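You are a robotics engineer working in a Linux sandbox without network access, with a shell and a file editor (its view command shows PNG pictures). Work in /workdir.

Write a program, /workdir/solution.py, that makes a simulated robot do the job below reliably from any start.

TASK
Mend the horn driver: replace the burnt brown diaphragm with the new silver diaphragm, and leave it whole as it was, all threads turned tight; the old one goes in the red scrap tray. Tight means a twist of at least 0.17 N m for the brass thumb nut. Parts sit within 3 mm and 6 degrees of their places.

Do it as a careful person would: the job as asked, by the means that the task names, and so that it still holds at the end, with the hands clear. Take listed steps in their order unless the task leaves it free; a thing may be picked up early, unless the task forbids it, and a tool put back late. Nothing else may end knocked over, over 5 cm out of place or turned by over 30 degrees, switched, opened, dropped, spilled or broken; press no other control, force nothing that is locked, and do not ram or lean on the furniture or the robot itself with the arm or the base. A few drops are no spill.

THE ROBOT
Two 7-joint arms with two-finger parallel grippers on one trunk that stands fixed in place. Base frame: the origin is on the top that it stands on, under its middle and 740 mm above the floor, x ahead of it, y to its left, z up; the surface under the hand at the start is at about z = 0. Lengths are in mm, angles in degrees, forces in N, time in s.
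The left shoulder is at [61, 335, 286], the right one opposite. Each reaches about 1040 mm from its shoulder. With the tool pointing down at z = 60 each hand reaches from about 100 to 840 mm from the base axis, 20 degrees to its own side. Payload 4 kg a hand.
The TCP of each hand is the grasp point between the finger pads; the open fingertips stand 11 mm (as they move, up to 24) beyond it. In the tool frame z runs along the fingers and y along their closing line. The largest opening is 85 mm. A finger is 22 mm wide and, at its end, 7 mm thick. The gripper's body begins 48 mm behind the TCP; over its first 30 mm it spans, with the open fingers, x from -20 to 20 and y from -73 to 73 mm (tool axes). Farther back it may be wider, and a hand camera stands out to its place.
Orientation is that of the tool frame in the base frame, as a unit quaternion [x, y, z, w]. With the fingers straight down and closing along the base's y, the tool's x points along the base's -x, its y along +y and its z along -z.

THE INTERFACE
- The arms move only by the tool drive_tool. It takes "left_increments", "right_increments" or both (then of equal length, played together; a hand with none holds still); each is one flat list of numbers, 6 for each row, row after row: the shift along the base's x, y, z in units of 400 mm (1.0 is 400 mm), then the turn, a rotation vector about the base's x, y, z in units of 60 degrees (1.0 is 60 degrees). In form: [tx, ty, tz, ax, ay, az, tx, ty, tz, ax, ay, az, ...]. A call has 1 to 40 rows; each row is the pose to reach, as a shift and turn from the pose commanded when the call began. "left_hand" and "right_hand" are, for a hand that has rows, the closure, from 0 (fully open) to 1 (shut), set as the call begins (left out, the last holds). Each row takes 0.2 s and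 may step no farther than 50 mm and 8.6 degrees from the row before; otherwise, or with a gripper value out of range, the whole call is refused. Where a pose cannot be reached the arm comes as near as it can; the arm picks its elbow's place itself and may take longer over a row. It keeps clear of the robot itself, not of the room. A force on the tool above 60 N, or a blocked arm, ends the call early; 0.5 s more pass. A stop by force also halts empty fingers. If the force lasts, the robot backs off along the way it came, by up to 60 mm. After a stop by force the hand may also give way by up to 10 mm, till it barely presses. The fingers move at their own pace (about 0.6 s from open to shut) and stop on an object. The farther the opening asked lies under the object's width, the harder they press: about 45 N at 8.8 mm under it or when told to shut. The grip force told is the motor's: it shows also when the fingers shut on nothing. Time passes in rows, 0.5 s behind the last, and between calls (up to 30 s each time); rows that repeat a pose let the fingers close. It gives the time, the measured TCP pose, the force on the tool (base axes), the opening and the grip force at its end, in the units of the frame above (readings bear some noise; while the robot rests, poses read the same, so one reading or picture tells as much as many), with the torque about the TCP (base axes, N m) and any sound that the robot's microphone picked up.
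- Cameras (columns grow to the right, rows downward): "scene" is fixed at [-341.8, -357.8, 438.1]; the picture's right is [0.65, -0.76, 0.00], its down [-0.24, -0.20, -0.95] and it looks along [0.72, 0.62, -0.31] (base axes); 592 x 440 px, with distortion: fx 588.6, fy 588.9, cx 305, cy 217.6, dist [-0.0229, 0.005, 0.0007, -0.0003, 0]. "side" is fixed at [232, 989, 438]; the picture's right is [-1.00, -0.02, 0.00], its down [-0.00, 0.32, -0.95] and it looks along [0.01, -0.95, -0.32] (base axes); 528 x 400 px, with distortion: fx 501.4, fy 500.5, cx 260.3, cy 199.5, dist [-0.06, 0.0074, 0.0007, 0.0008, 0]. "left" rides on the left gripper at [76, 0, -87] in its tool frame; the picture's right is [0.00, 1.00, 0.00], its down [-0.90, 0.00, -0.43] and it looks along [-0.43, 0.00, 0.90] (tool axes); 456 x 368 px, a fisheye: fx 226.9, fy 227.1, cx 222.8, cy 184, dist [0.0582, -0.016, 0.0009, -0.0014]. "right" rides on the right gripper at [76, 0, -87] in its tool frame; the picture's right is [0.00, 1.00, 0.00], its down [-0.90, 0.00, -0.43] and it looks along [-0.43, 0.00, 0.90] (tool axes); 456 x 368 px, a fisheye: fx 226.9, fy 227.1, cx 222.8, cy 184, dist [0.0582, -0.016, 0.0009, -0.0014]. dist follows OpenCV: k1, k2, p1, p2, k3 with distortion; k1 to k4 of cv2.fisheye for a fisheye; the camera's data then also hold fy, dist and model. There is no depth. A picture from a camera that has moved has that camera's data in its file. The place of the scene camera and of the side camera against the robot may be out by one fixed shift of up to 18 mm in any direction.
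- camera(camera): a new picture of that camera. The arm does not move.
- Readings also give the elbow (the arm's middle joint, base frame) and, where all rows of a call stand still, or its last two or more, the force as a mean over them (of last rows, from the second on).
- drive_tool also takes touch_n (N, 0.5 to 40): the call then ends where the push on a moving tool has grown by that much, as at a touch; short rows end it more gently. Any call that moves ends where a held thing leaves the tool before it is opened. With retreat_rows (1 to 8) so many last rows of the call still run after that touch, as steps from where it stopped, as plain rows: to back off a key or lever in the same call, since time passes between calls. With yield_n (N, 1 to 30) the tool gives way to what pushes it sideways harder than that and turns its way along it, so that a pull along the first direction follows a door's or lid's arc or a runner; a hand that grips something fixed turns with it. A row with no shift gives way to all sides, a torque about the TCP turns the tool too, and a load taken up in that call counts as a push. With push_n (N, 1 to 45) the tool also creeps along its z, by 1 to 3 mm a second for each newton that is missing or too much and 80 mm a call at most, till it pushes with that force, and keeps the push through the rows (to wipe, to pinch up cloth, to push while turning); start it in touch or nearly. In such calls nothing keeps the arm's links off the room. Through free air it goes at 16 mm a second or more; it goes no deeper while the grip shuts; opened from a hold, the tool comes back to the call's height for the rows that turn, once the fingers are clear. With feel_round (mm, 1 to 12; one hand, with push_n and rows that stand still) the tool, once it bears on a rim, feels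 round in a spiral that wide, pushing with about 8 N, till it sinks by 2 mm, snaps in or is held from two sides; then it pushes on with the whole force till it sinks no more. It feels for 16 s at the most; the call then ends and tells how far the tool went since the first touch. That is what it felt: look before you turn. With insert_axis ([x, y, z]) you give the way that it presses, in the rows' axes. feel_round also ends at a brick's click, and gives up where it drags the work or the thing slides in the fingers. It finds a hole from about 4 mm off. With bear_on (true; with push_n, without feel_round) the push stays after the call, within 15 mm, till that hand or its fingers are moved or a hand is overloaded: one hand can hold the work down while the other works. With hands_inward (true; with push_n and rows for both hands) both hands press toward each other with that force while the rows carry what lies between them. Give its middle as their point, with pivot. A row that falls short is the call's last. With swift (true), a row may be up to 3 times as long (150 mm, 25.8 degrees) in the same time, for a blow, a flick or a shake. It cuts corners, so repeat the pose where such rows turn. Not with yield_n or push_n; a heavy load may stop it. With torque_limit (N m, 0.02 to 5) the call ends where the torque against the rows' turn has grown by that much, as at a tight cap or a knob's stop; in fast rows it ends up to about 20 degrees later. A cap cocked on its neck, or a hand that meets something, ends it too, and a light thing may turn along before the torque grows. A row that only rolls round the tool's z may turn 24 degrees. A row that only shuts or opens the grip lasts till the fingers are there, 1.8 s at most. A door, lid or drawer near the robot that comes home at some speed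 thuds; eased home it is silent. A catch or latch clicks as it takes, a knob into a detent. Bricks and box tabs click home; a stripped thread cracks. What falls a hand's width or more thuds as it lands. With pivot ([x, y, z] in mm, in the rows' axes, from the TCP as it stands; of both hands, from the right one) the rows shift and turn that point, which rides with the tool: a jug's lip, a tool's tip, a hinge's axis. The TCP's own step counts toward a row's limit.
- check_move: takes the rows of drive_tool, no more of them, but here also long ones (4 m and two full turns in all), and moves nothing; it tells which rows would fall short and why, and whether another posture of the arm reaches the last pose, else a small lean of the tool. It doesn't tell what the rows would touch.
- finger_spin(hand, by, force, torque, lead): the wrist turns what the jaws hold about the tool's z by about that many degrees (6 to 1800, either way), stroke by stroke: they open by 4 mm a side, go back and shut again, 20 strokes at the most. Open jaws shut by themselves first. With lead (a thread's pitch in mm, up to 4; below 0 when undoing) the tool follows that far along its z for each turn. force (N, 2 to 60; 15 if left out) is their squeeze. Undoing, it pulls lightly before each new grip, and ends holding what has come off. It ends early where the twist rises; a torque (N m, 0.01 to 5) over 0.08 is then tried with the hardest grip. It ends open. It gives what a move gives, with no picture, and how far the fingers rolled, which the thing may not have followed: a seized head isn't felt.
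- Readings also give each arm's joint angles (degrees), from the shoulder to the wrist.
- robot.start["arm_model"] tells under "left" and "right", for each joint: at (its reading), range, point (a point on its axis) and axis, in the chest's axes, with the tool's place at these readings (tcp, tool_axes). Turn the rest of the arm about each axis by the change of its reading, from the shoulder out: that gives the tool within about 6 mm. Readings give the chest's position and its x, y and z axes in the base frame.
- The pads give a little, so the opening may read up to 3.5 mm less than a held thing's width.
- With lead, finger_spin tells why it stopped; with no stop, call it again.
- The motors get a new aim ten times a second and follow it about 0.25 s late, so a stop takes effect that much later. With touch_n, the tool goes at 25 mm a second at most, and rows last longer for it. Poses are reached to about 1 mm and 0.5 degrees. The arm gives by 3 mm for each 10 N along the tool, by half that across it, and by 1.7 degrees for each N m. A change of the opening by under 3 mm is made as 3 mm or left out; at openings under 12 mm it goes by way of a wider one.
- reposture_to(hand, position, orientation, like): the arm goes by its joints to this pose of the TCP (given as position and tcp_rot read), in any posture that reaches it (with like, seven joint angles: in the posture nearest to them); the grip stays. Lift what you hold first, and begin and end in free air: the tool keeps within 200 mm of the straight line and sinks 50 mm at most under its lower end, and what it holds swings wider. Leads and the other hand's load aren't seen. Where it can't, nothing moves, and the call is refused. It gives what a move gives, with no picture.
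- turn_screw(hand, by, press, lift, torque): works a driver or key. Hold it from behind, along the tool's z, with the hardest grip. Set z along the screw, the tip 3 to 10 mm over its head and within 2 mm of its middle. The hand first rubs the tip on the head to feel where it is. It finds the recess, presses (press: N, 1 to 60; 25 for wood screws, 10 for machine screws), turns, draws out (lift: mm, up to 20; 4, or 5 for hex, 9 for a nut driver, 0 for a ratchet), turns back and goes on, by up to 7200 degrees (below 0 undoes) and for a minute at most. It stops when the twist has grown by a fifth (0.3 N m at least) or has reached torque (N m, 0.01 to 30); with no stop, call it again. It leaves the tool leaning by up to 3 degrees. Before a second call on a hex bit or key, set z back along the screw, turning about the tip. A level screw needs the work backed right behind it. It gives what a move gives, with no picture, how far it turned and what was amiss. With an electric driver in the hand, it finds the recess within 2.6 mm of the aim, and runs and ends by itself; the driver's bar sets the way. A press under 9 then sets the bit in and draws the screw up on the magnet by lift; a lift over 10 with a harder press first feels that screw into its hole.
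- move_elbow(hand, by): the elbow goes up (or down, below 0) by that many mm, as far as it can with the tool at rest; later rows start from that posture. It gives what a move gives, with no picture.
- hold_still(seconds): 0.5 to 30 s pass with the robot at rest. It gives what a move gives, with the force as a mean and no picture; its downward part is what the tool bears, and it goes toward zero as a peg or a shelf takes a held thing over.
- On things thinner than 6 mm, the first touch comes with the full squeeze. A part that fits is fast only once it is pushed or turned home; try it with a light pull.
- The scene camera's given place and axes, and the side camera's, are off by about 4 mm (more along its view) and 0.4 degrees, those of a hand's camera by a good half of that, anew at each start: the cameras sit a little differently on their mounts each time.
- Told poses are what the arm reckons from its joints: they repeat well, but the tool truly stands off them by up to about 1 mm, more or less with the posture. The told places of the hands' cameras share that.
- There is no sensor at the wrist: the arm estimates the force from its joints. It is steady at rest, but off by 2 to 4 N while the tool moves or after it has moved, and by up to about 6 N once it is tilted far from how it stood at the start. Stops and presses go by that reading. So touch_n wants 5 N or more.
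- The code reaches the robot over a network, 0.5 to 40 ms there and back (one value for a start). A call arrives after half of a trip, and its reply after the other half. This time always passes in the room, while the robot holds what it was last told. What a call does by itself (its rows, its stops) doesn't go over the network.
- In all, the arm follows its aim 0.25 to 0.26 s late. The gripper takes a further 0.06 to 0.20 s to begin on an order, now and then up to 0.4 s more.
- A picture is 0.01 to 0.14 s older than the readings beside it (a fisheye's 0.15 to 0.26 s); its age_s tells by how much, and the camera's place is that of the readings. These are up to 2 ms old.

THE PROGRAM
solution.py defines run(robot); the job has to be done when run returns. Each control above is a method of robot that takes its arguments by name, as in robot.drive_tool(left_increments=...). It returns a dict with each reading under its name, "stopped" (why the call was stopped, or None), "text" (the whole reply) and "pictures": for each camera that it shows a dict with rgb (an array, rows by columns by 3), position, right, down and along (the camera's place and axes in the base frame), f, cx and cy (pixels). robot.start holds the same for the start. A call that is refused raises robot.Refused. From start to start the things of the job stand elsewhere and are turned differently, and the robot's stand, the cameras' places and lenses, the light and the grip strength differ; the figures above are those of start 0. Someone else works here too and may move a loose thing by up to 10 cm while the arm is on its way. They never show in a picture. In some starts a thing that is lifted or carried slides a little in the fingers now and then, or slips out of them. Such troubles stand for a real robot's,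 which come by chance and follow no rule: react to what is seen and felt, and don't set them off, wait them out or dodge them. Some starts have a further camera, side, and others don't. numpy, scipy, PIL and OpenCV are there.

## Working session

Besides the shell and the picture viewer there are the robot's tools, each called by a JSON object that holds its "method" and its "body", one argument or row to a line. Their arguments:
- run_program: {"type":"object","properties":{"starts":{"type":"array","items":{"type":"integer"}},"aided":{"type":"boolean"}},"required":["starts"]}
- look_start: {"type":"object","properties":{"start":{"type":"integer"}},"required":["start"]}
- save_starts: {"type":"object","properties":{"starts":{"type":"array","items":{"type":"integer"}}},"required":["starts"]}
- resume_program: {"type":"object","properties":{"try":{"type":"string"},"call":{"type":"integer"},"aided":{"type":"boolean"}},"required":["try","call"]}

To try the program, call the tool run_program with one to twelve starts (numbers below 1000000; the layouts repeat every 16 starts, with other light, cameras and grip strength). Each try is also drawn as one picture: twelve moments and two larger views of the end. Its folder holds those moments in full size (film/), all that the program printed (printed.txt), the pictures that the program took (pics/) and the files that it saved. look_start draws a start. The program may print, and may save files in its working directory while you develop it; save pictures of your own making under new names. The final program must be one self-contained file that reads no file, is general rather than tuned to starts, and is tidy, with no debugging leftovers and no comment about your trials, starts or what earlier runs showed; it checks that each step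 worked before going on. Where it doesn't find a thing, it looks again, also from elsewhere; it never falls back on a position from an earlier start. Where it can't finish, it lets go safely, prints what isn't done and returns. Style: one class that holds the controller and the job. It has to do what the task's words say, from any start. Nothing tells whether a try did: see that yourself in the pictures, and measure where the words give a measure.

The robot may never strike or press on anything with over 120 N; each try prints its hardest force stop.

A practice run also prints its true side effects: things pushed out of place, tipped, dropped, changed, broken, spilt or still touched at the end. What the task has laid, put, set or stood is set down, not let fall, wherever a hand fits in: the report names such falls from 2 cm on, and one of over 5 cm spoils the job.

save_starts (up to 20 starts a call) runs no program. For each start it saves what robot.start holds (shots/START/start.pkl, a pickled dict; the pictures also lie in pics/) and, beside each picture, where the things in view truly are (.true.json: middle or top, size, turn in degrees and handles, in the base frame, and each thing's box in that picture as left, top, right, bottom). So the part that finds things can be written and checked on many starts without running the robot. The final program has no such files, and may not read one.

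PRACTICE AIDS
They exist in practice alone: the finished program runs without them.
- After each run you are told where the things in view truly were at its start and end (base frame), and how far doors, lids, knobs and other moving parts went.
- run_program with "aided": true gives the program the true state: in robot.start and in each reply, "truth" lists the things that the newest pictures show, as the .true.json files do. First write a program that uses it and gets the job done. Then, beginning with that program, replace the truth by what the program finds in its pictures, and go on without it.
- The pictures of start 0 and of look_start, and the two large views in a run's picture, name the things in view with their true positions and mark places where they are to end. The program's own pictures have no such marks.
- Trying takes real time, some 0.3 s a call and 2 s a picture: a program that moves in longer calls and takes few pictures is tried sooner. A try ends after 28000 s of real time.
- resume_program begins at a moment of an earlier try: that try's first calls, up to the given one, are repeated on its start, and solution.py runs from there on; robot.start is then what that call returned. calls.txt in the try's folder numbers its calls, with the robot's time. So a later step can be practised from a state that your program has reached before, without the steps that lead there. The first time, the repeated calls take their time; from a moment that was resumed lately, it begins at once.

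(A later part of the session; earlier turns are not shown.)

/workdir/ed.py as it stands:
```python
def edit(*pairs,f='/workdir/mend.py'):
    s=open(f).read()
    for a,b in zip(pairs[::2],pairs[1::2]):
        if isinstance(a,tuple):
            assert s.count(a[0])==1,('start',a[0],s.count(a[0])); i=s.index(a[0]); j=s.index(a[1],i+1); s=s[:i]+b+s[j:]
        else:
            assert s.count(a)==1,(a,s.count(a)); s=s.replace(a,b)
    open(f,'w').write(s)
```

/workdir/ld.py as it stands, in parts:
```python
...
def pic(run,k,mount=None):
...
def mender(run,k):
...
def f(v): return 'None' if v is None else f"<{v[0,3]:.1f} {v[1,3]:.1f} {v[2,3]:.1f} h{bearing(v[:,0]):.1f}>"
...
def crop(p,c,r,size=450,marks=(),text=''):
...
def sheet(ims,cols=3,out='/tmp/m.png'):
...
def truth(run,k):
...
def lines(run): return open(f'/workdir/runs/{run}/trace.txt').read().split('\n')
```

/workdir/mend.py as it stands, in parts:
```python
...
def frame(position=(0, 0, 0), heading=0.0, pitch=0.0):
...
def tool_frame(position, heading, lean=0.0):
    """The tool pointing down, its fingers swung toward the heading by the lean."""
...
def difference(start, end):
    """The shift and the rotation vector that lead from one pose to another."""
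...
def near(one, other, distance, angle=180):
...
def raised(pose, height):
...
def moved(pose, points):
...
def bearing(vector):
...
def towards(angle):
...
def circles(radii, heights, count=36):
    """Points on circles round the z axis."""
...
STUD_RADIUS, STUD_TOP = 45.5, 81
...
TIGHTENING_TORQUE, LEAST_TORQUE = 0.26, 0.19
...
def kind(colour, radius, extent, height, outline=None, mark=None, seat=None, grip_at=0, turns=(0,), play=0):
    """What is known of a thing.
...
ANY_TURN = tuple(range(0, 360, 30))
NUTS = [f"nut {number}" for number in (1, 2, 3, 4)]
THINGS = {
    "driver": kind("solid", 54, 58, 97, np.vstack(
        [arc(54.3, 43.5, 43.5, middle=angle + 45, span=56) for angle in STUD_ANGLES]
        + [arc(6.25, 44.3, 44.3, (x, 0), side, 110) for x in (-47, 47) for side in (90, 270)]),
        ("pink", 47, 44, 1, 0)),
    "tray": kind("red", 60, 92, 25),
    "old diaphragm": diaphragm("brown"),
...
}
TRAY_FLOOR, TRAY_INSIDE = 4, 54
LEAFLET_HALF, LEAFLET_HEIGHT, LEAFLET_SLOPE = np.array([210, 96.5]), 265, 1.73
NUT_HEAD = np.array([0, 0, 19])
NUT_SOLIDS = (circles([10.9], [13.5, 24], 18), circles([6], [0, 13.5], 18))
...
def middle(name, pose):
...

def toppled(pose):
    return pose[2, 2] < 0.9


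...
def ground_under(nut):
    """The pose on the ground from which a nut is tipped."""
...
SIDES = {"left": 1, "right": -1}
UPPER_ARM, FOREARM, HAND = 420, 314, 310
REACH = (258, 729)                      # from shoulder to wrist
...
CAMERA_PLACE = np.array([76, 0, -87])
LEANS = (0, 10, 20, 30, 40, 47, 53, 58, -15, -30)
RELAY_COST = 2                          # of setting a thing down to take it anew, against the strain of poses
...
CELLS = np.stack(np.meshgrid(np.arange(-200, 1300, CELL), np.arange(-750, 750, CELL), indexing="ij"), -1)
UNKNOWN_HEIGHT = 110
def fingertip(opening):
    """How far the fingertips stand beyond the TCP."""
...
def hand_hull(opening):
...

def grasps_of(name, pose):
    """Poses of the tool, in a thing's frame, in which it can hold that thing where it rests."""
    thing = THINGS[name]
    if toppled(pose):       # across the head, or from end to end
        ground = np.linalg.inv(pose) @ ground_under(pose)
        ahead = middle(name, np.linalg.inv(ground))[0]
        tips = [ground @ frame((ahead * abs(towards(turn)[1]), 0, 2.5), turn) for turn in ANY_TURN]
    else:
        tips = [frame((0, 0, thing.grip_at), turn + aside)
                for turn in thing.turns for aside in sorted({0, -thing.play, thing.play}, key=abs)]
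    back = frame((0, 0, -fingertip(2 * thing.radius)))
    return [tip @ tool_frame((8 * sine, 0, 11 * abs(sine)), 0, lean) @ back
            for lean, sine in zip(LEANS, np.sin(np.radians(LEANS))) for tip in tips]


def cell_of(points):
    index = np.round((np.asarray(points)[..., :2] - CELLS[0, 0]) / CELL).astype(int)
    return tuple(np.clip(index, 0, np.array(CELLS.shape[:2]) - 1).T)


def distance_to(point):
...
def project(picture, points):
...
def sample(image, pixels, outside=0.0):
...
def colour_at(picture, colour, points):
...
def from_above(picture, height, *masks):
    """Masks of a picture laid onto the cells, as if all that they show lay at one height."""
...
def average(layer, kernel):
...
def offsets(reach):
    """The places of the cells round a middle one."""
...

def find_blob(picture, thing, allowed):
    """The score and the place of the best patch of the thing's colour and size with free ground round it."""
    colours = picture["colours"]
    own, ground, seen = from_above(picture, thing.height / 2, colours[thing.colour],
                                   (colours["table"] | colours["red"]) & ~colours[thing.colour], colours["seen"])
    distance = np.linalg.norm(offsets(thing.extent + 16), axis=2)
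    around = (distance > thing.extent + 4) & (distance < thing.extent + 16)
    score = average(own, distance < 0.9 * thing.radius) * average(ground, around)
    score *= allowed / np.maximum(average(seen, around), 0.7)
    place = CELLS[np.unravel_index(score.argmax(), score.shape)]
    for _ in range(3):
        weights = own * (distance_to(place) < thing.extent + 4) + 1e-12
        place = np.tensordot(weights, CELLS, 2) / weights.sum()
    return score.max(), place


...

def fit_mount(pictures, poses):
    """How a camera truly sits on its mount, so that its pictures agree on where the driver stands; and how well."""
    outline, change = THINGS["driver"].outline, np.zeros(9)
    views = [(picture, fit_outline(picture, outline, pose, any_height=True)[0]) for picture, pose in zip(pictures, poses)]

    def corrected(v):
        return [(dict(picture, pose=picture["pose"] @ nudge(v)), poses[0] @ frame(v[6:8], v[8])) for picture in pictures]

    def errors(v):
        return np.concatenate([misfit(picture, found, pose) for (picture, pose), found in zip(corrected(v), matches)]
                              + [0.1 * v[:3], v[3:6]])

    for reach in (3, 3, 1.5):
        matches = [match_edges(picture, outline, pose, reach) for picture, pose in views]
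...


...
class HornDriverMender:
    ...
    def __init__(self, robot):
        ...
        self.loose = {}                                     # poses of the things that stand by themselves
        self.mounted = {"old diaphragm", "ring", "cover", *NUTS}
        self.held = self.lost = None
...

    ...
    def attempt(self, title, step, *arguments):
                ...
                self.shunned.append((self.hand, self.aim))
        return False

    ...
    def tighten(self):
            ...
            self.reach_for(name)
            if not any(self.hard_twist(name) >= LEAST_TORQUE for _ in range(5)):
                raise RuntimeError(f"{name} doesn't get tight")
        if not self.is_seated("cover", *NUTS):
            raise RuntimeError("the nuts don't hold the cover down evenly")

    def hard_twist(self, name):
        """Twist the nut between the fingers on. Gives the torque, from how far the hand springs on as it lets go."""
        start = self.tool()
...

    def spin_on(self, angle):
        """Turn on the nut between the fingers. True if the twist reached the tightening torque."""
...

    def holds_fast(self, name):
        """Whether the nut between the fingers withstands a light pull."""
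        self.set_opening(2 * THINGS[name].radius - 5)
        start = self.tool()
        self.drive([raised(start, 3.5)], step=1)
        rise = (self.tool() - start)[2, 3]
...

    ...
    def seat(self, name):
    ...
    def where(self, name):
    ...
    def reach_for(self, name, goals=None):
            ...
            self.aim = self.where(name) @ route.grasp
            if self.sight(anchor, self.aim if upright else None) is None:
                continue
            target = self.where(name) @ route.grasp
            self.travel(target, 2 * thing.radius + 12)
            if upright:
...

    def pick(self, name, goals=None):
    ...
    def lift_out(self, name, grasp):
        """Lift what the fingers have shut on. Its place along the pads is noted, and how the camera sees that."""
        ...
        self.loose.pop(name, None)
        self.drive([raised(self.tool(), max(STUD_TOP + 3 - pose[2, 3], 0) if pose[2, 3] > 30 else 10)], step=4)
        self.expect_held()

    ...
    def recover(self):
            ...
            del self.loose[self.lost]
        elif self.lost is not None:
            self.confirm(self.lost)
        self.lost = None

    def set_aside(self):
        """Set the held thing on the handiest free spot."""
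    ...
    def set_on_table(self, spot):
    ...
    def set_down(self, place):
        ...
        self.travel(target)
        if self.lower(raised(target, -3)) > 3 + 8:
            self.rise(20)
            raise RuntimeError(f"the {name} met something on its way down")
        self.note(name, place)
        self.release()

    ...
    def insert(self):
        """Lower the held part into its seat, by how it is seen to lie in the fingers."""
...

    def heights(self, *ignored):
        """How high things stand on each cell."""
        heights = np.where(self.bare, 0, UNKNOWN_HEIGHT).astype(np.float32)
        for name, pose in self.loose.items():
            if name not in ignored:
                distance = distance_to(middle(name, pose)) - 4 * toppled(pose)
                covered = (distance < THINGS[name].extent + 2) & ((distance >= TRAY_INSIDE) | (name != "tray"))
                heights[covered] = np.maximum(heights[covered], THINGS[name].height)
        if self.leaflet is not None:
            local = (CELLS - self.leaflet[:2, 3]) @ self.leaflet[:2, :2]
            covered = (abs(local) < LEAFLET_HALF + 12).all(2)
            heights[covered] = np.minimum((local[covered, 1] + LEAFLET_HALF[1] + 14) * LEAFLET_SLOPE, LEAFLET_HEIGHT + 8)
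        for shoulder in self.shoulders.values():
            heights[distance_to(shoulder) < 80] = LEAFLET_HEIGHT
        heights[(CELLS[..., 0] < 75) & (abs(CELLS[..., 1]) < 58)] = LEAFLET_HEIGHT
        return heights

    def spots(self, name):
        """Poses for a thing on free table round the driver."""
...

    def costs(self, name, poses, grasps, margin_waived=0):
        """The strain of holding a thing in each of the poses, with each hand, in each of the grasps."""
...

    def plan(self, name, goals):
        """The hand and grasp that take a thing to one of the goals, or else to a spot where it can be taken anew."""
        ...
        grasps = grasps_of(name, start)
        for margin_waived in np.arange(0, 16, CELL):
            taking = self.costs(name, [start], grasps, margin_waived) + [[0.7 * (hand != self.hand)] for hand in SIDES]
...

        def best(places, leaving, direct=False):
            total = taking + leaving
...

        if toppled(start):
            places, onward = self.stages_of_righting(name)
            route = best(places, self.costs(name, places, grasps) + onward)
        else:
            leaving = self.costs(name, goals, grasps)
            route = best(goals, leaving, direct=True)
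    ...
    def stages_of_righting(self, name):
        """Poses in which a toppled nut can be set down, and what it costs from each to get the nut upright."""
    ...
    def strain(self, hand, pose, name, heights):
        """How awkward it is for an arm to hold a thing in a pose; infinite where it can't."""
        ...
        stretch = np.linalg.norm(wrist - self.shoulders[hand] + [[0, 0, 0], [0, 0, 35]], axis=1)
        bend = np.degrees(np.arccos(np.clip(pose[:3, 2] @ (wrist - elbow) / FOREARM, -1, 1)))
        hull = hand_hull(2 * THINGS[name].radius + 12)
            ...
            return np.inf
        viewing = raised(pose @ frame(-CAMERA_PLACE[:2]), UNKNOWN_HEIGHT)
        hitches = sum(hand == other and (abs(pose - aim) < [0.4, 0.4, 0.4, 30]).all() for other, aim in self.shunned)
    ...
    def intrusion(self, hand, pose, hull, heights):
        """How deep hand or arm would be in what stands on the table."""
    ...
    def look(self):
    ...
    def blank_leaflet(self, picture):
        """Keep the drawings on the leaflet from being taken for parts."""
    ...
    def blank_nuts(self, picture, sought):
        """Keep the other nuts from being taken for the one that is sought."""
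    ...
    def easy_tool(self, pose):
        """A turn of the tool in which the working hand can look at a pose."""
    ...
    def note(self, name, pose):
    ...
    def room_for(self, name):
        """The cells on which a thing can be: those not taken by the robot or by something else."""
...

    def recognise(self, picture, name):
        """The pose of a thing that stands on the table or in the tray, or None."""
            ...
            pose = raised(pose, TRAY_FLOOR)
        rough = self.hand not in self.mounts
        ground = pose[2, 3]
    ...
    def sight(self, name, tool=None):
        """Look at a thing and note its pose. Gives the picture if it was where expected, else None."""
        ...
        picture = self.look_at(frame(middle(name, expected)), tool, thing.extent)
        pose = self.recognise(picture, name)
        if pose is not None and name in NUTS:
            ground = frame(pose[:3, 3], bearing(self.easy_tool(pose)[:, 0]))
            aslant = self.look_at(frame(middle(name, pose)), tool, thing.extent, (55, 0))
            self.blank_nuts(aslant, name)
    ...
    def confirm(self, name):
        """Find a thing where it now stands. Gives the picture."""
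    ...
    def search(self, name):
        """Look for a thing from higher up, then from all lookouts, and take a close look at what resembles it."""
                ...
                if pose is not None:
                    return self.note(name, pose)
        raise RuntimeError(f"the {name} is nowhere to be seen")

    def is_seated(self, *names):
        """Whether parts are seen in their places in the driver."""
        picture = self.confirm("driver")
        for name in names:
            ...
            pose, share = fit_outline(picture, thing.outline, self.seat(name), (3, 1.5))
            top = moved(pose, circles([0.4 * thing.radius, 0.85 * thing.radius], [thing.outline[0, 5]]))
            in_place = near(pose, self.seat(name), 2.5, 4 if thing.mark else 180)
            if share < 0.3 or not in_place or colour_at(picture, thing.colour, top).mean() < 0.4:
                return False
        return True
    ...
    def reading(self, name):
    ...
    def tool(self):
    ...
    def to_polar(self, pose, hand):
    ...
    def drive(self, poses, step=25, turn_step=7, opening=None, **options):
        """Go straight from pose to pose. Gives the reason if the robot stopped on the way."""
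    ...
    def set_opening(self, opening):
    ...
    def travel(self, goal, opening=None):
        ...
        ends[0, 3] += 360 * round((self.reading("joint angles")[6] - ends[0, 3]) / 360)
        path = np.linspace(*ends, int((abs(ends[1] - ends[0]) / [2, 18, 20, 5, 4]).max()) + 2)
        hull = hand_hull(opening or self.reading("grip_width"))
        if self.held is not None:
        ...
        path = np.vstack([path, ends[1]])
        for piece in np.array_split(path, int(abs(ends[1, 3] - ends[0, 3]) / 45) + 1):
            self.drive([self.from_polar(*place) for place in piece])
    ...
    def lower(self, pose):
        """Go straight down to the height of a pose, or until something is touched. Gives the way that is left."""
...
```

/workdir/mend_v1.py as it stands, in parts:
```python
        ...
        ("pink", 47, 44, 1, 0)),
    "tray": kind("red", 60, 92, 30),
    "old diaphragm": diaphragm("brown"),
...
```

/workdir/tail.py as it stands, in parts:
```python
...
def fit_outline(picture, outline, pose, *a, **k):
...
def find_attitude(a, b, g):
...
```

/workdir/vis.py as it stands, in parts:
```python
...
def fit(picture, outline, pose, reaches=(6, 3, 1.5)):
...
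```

```bash
cd /workdir; cat > e2.py <<'E'
from ed import edit
edit(
'''"tray": kind("red", 60, 92, 25),''','''"tray": kind("red", 60, 92, 30),''',
'''def toppled(pose):''','''def on_driver(pose):
    return pose[2, 3] > 35


def toppled(pose):''',
'''TRAY_FLOOR, TRAY_INSIDE = 4, 54
''','''TRAY_FLOOR, TRAY_INSIDE, COVER_TOP = 4, 54, 80
''',
('def grasps_of(','def cell_of('),'''def grasps_of(name, pose):
    """Poses of the tool, in a thing's frame, in which it can hold that thing where it rests."""
    thing = THINGS[name]
    if toppled(pose):       # across the head or from end to end, also with the edges of the pads
        ground, slides = np.linalg.inv(pose) @ ground_under(pose), (0, -6, 6)
        ahead = middle(name, np.linalg.inv(ground))[0]
        tips = [ground @ frame((ahead * abs(towards(turn)[1]), 0, 2.5), turn) for turn in ANY_TURN]
    else:
        slides = (0,)
        tips = [frame((0, 0, thing.grip_at), turn + aside)
                for turn in thing.turns for aside in sorted({0, -thing.play, thing.play}, key=abs)]
    back = frame((0, 0, -fingertip(2 * thing.radius)))
    return [tip @ tool_frame((8 * sine + slide, 0, 11 * abs(sine)), 0, lean) @ back
            for slide in slides for lean, sine in zip(LEANS, np.sin(np.radians(LEANS))) for tip in tips
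            if slide == 0 or abs(lean) <= 20]


''',
('def find_blob(','    score *= allowed'),'''def find_blob(picture, thing, allowed, level=0):
    """The score and the place of the best patch of the thing's colour and size with free ground round it."""
    colours = picture["colours"]
    free = (colours["table"] | colours["red"] | (level > 0)) & ~colours[thing.colour]
    own, ground, seen = from_above(picture, level + thing.height / 2, colours[thing.colour], free, colours["seen"])
    distance = np.linalg.norm(offsets(thing.extent + 16), axis=2)
    around = (distance > thing.extent + 4) & (distance < thing.extent + 16)
    score = average(own, distance < 0.9 * thing.radius) * average(ground, around)
''',
'''def fit_mount(''','''def shows_colour(picture, thing, pose):
    top = moved(pose, circles([0.4 * thing.radius, 0.85 * thing.radius], [thing.outline[0, 5]]))
    return colour_at(picture, thing.colour, top).mean() > 0.4


def find_askew(picture, thing, seat):
    """The pose of a flat part that rests on the driver beside or above its seat, or None."""
    edges = np.minimum(cv2.morphologyEx(picture["image"], cv2.MORPH_GRADIENT, np.ones((3, 3))).sum(2), 60)
    guesses = [seat @ frame((*shift, rise), turn) for shift in offsets(25).reshape(-1, 2)
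               for rise in np.arange(3, STUD_TOP + 4 - seat[2, 3], 6) for turn in range(-24, 25, 6)]
    guesses.sort(key=lambda pose: -sample(edges, project(picture, moved(pose, thing.outline[:, [0, 1, 5]]))[None]).mean())
    fits = [fit_outline(picture, thing.outline, pose, (3, 1.5), any_height=True) for pose in guesses[:60]]
    pose, share = max(fits, key=lambda fit: fit[1] * shows_colour(picture, thing, fit[0]))
    return pose if share > 0.4 and on_driver(pose) and shows_colour(picture, thing, pose) else None


def fit_mount(''',
'''        self.mounted = {"old''','''        self.surroundings = {}                              # cells that were bare in the last picture of each
        self.mounted = {"old''',
('            if not any(self.hard_twist','        if not self.is_seated("cover", *NUTS)'),'''            torques = []
            while len(torques) < 2 or np.mean(torques[-2:]) < LEAST_TORQUE:
                if len(torques) == 8:
                    raise RuntimeError(f"{name} doesn't get tight")
                torques.append(self.hard_twist(name))
''',
('        """Twist the nut between the fingers on.','    def spin_on'),'''        """Twist the nut between the fingers on. Gives the torque that falls away as they let go."""
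        start = self.tool()
        self.set_opening(0)
        self.drive([self.tool() @ frame(heading=16)], turn_step=2)
        torque = self.reading("torque")[2]
        self.set_opening(2 * THINGS[name].radius + 10)
        torque -= self.reading("torque")[2]
        self.drive([start])
        return torque

''',
'''            if self.sight(anchor, self.aim if upright else None) is None:
                continue
''','''            if self.sight(anchor, self.aim if upright else None) is None:
                self.confirm(anchor)
                continue
''',
'''        self.set_opening(2 * THINGS[name].radius - 5)
        self.lift_out(name, route.grasp)
''','''        width = np.ptp(np.vstack(NUT_SOLIDS) @ route.grasp[:3, 1]) if name in NUTS else 2 * THINGS[name].radius
        self.set_opening(2 * THINGS[name].radius - 5)
        if self.reading("grip_width") > width + 2.6:
            self.set_opening(2 * THINGS[name].radius + 12)
            self.rise(40)
            raise RuntimeError(f"the fingers have caught more than the {name}")
        self.lift_out(name, route.grasp)
''',
'''max(STUD_TOP + 3 - pose[2, 3], 0) if pose[2, 3] > 30 else 10)''','''max(STUD_TOP + 3 - pose[2, 3], 10) if on_driver(pose) else 10)''',
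'''        elif self.lost is not None:
            self.confirm(self.lost)
''','''        elif self.lost is not None:
            self.confirm(self.lost)
            if on_driver(self.loose[self.lost]):
                self.set_on_table(self.pick(self.lost, lambda: self.spots(self.lost)).goal)
''',
'''        if self.lower(raised(target, -3)) > 3 + 8:
            self.rise(20)
            raise RuntimeError(f"the {name} met something on its way down")
''','''        left = self.lower(raised(target, -3))
        if left > 3 + 10:
            self.rise(20)
            raise RuntimeError(f"the {name} met something on its way down")
        if left < 1:
            self.lower(raised(target, -10))
''',
('    def heights(self, *ignored):','    def spots('),'''    def heights(self, *ignored):
        """How high things stand on each cell."""
        heights = np.where(self.bare, 0, UNKNOWN_HEIGHT).astype(np.float32)
        for name in {*self.loose, *self.mounted.intersection(NUTS)}.difference(ignored):
            thing, centre = THINGS[name], middle(name, self.where(name))
            margin, hollow = (8, TRAY_INSIDE) if name == "tray" else (6 if toppled(self.where(name)) else 2, 0)
            distance = distance_to(centre)
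            covered = (distance < thing.extent + margin) & (distance >= hollow)
            heights[covered] = np.maximum(heights[covered], centre[2] + thing.height / 2)
        if self.leaflet is not None:
            local = (CELLS - self.leaflet[:2, 3]) @ self.leaflet[:2, :2]
            covered = (abs(local) < LEAFLET_HALF + 12).all(2)
            heights[covered] = np.minimum((local[covered, 1] + LEAFLET_HALF[1] + 14) * LEAFLET_SLOPE, LEAFLET_HEIGHT + 8)
        for place, radius, height in (*TRUNK, *[(shoulder, 80, shoulder[2] - 20) for shoulder in self.shoulders.values()]):
            heights[distance_to(place) < radius] = height
        return heights

''',
'''LEANS = (0,''','''TRUNK = (((0, 0), 62, 125), ((55, 0), 40, 125), ((0, 0), 35, 265))     # upright cylinders: place, radius, height
LEANS = (0,''',
('    def costs(self, name, poses','    def plan('),'''    def costs(self, name, poses, grasps, hemmed_in=False):
        """The strain of holding a thing in each of the poses, with each hand, in each of the grasps."""
        heights = {False: self.heights(name), True: self.heights(name, "driver")}
        if hemmed_in:       # keep no margin to what stands next to it
            heights[False][self.surroundings.get(name, False) & (distance_to(poses[0][:, 3]) < THINGS[name].extent + 45)] = 0
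        square = [grasp[2, 2] < -0.999 and round(bearing(grasp[:, 0])) % 360 in THINGS[name].turns for grasp in grasps]
        return np.array([[[self.strain(hand, pose @ grasp, name, heights[on_driver(pose)])
                           if fits or toppled(pose) or not on_driver(pose) else np.inf for grasp, fits in zip(grasps, square)]
                          for hand in SIDES] for pose in poses])

''',
('        for margin_waived in','        def best('),'''        taking = self.costs(name, [start], grasps)
        if taking.min() > 10:
            taking = self.costs(name, [start], grasps, hemmed_in=True)
        possible = np.isfinite(taking).any((0, 1))
        if not possible.any():
            raise RuntimeError(f"no hand gets at the {name}")
        grasps, taking = np.array(grasps)[possible], taking[..., possible] + [[0.7 * (hand != self.hand)] for hand in SIDES]

''',
'''            places, onward = self.stages_of_righting(name)
            route = best(places, self.costs(name, places, grasps) + onward)
''','''            places, onward = self.stages_of_righting(name)
            insecure = [2 * grasp[2, 1] ** 2 + abs(moved(np.linalg.inv(grasp), NUT_HEAD)[0]) / 6 for grasp in grasps]
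            route = best(places, self.costs(name, places, grasps) + onward + insecure)
''',
('        bend = np.degrees(np.arccos(np.clip(pose[:3, 2] @','        viewing = '),'''        forearm = (wrist - elbow) / FOREARM
        bend = np.degrees(np.arccos(np.clip(pose[:3, 2] @ forearm, -1, 1)))
        sideways = abs(towards(lean)[1] * towards(twist)[1])     # much of this flips a wrist that is nearly straight
        if stretch.min() < REACH[0] or stretch.max() > REACH[1] or bend > 112:
            return np.inf
        hull = hand_hull(2 * THINGS[name].radius + 12)
        bent_down = lean < 0 or pose[2, 2] < forearm[2]
        if sideways > max(0.2, 0.68 * towards(bend)[1] * bent_down) or self.intrusion(hand, pose, hull, heights) > 0:
            return np.inf
''',
('    def recognise(self','        rough = self.hand'),'''    def recognise(self, picture, name, up_on_driver=False):
        """The pose of a thing that stands on the table or in the tray, or else loose on the driver; or None."""
        thing, allowed = THINGS[name], self.room_for(name)
        self.surroundings[name] = from_above(picture, 0, picture["colours"]["table"])[0] > 0.5
        if name in NUTS:
            self.blank_nuts(picture, name)
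        if up_on_driver and name not in NUTS:
            return find_askew(picture, thing, self.seat(name))
        if up_on_driver:
            allowed = distance_to(self.loose["driver"][:, 3]) < STUD_RADIUS
        score, place = find_blob(picture, thing, allowed, COVER_TOP * up_on_driver)
        pose = frame((*place, COVER_TOP * up_on_driver)) if score > 0.35 else None
        if pose is None or thing.outline is None:
            return pose
        if "tray" in self.loose and near(pose, self.loose["tray"], TRAY_INSIDE):
            pose = raised(pose, TRAY_FLOOR)
''',
'''        pose = self.recognise(picture, name)
        if pose is not None and name in NUTS:
            ground = frame(pose[:3, 3], bearing(self.easy_tool(pose)[:, 0]))
''','''        pose = self.recognise(picture, name, on_driver(expected))
        if pose is not None and name in NUTS:
            ground = frame(pose[:3, 3], bearing((ground_under(expected) if toppled(expected) else self.easy_tool(pose))[:, 0]))
''',
'''                    return self.note(name, pose)
        raise RuntimeError(f"the {name} is nowhere to be seen")
''','''                    return self.note(name, pose)
        pose = self.recognise(self.confirm("driver"), name, up_on_driver=True) if name == self.lost else None
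        if pose is None:
            raise RuntimeError(f"the {name} is nowhere to be seen")
        self.note(name, pose)
''',
('            top = moved(pose, circles([0.4 * thing.radius, 0.85 * thing.radius], [thing.outline[0, 5]]))\n            in_place','                return False'),'''            in_place = near(pose, self.seat(name), 2.5, 4 if thing.mark else 180)
            if share < 0.3 or not in_place or not shows_colour(picture, thing, pose):
''',
'''        path = np.linspace(*ends, int((abs(ends[1] - ends[0]) / [2, 18, 20, 5, 4]).max()) + 2)
''','''        stations = list(ends)
        if ends[:, 4].min() < 10 < 12 < ends[:, 4].max():       # twist the tool while it leans little
            between = ends[0] + (ends[1] - ends[0]) * (10 - ends[0, 4]) / (ends[1, 4] - ends[0, 4])
            stations.insert(1, np.r_[between[:3], ends[ends[:, 4].argmax(), 3], 10])
        path = np.vstack([ends[0]] + [np.linspace(start, end, int((abs(end - start) / [2, 18, 20, 5, 4]).max()) + 2)[1:]
                                      for start, end in zip(stations, stations[1:])])
''',
'''        for piece in np.array_split(path, int(abs(ends[1, 3] - ends[0, 3]) / 45) + 1):''',
'''        for piece in np.split(path, np.flatnonzero(np.diff(abs(path[:, 3] - path[0, 3]) // 42)) + 1):''',
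)
edit("ends[:, 4].min() < 10 < 12 < ends[:, 4].max():       #","ends[:, 4].min() < 10 and ends[:, 4].max() > 12:     #")
E
python3 e2.py; cat > t21.py <<'E'
from ev import *
import time
r='013_start7'
ks=[k for k in range(84,110) if any('nut' in t['name'] and t['centre'][2]>88 and t['centre'][2]<96 for t in truth(r,k))]
print([ (t['centre'],t['tilt'],t['foot_top_z']) for t in truth(r,ks[0]) if 'nut' in t['name'] and t['centre'][2]>88],[t['foot_top_z'] for t in truth(r,ks[0]) if 'cover' in t['name']])
ims=[]
for k in ks[:8]:
    m=mender(r,k); p=pic(r,k); m.blank_leaflet(p); P=m.recognise(p,'nut 1',True); Q=m.recognise(p,'nut 1'); print(k,p['pose'][:3,3].round(),f(P),f(Q))
    ims.append(crop(p,project(p,np.array([300,110,80.])),110,300,text=k))
    if P is not None:
        A=find_attitude(p,p,P); print('   ',None if A is None else (middle('nut 1',A),A[2,2]))
sheet(ims,4)
r='013_start0'; m=mender(r,38); a,b=pic(r,37),pic(r,38); P=m.recognise(a,'nut 1'); A=find_attitude(a,b,frame(P[:3,3],bearing(m.easy_tool(P)[:,0]))); m.note('nut 1',A)
t=time.time();R=m.plan('nut 1',[]); print(R.hand,R.cost,m.to_polar(A@R.grasp,R.hand),time.time()-t)
r='013_start29'; m=mender(r,68); a,b=pic(r,67),pic(r,68); P=m.recognise(a,'nut 1'); A=find_attitude(a,b,frame(P[:3,3],bearing(m.easy_tool(P)[:,0]))); m.note('nut 1',A)
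t=time.time();R=m.plan('nut 1',[]); print(R.hand,R.cost,m.to_polar(A@R.grasp,R.hand),f(A@R.grasp),time.time()-t)
E
timeout 300 python3 t21.py
```

```text
[([291.0, 99.0, 92.0], 72, [73.0, 110.0])] [[66.0, 82.0]]
84 [301. 120. 238.] <292.5 97.2 80.0 h12.5> None
    (array([290.27,  99.77,  90.9 ]), np.float64(2.220446049250313e-16))
85 [265. 109. 182.] <291.2 100.0 80.0 h-27.2> None
    (array([289.66, 100.61,  90.13]), np.float64(0.29237170472273655))
86 [291.  79. 377.] <292.6 93.3 80.0 h-13.5> None
    (array([289.82,  99.29,  90.13]), np.float64(0.2923717047227366))
87 [315. 164. 160.] <291.0 102.3 80.0 h8.7> <250.3 35.1 0.0 h1.1>
    (array([288.81, 102.81,  90.9 ]), np.float64(2.2204460492503128e-16))
88 [249.  39. 216.] <291.0 98.3 80.0 h-19.6> None
    (array([289.62,  99.31,  90.13]), np.float64(0.2923717047227366))
89 [270.   4. 377.] <288.9 96.9 80.0 h-45.2> None
    (array([288.47,  99.64,  90.13]), np.float64(0.2923717047227366))
90 [326. 187. 160.] None None
91 [331.  93. 378.] <293.0 93.4 80.0 h-42.6> None
    (array([290.09,  98.91,  90.13]), np.float64(0.2923717047227366))Traceback (most recent call last):
  File "/workdir/t21.py", line 14, in <module>
    t=time.time();R=m.plan('nut 1',[]); print(R.hand,R.cost,m.to_polar(A@R.grasp,R.hand),time.time()-t)
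                    ~~~~~~^^^^^^^^^^^^
  File "/workdir/mend.py", line 862, in plan
    raise RuntimeError(f"no hand gets at the {name}")
RuntimeError: no hand gets at the nut 1
```

View /tmp/m.png

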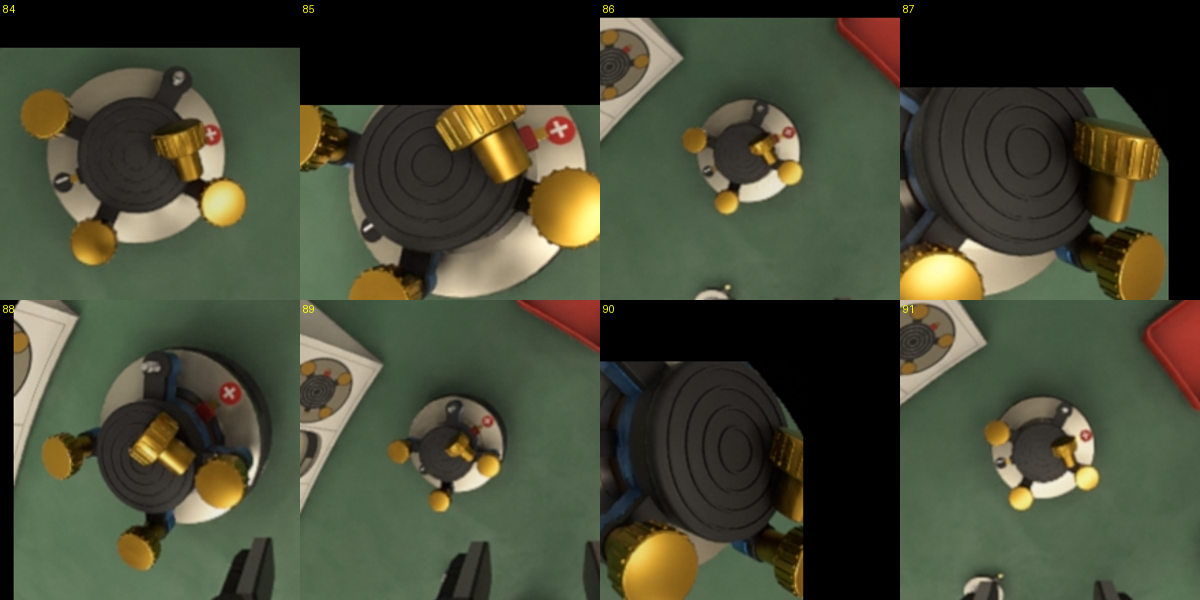

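```bash
cd /workdir; cat > e3.py <<'E'
from ed import edit
edit('4, 54, 80','4, 54, 82',
'''        pose = self.recognise(self.confirm("driver"), name, up_on_driver=True) if name == self.lost else None
        if pose is None:
            raise RuntimeError(f"the {name} is nowhere to be seen")
        self.note(name, pose)
''','''        raise RuntimeError(f"the {name} is nowhere to be seen")
''',
('        if self.lost is not None and self.is_seated','    def set_aside'),'''        name = self.lost
        if name is not None and self.is_seated(name):
            self.mounted.add(name)
            del self.loose[name]
        elif name is not None:
            askew = self.recognise(self.look(), name, up_on_driver=True)
            if askew is not None:
                self.note(name, askew)
                self.set_on_table(self.pick(name, lambda: self.spots(name)).goal)
            self.confirm(name)
        self.lost = None

''',
'''allowed = distance_to(self.loose["driver"][:, 3]) < STUD_RADIUS''','''allowed = distance_to(self.loose["driver"][:, 3]) < THINGS["cover"].radius''')
E
python3 e3.py; cat > t22.py <<'E'
from ev import *
import time,re,mend
for s in sys.argv[1:]:
    r=f'012_start{s}'; L=lines(r); o=[]; done=set()
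    for i,l in enumerate(L):
        q=re.search(r'> is_seated \((new diaphragm|ring|cover)\)',l) or re.search(r'> insert',l)
        if not q: continue
        P=[x for x in L[i:i+30] if 'PIC' in x]
        if not P: continue
        k=int(P[0].split()[-1]); m=mender(r,k); name=q[1] if 'seated' in l else m.held.name
        if 'nut' in name or (name,'seated' in l) in done: continue
        done.add((name,'seated' in l)); t=time.time(); p=pic(r,k)
        for n in [name]+(['old diaphragm'] if name[0]=='n' and 'insert' in l else []):
            A=find_askew(p,THINGS[n],m.seat(n))
            o.append(f"{n[:3]}{'+' if 'seated' in l else '-'}:"+('None' if A is None else f"{(np.linalg.inv(m.seat(n))@A)[:3,3].round().astype(int)} {fit_outline(p,THINGS[n].outline,A,(1.5,))[1]:.2f}"))
    print(s,round(time.time()-t,1),' '.join(o),flush=True)
E
(timeout 500 python3 t22.py 4 15 30 1 2 > /tmp/a.txt &  timeout 500 python3 t22.py 16 22 25 26 > /tmp/b.txt; wait); cat /tmp/a.txt /tmp/b.txt; sed -i '3,14d' t21.py; timeout 200 python3 t21.py
```

```text
16 2.5 new-:[1 0 2] 0.74 old-:None new+:[-1  0 -2] 0.70 rin-:None rin+:[ 0 -1 -1] 0.83 cov-:None cov+:[0 0 0] 0.93
22 2.6 new-:[1 0 2] 0.81 old-:None new+:[0 0 3] 0.93 rin-:None rin+:[ 0  0 -1] 0.89 cov-:None cov+:[ 0 -1  0] 0.94
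25 2.5 new-:[0 0 3] 0.73 old-:None new+:[ 1  0 -1] 0.80 rin-:None rin+:[ 1  0 -1] 0.85 cov-:None cov+:[0 0 0] 0.93
26 2.5 new-:[-1  0  2] 0.82 old-:None new+:[ 1  0 -2] 0.89 rin-:None rin+:[ 0  0 -1] 0.82 cov-:None cov+:[1 1 0] 0.96
left 16.089450418743272 [  9.93 608.39 336.33  59.94  -0.  ] <659.3 225.0 26.3 h-69.9> 10.917906999588013Traceback (most recent call last):
  File "/workdir/t22.py", line 10, in <module>
    k=int(P[0].split()[-1]); m=mender(r,k); name=q[1] if 'seated' in l else m.held.name
                                                                            ^^^^^^^^^^^
AttributeError: 'NoneType' object has no attribute 'name'
```

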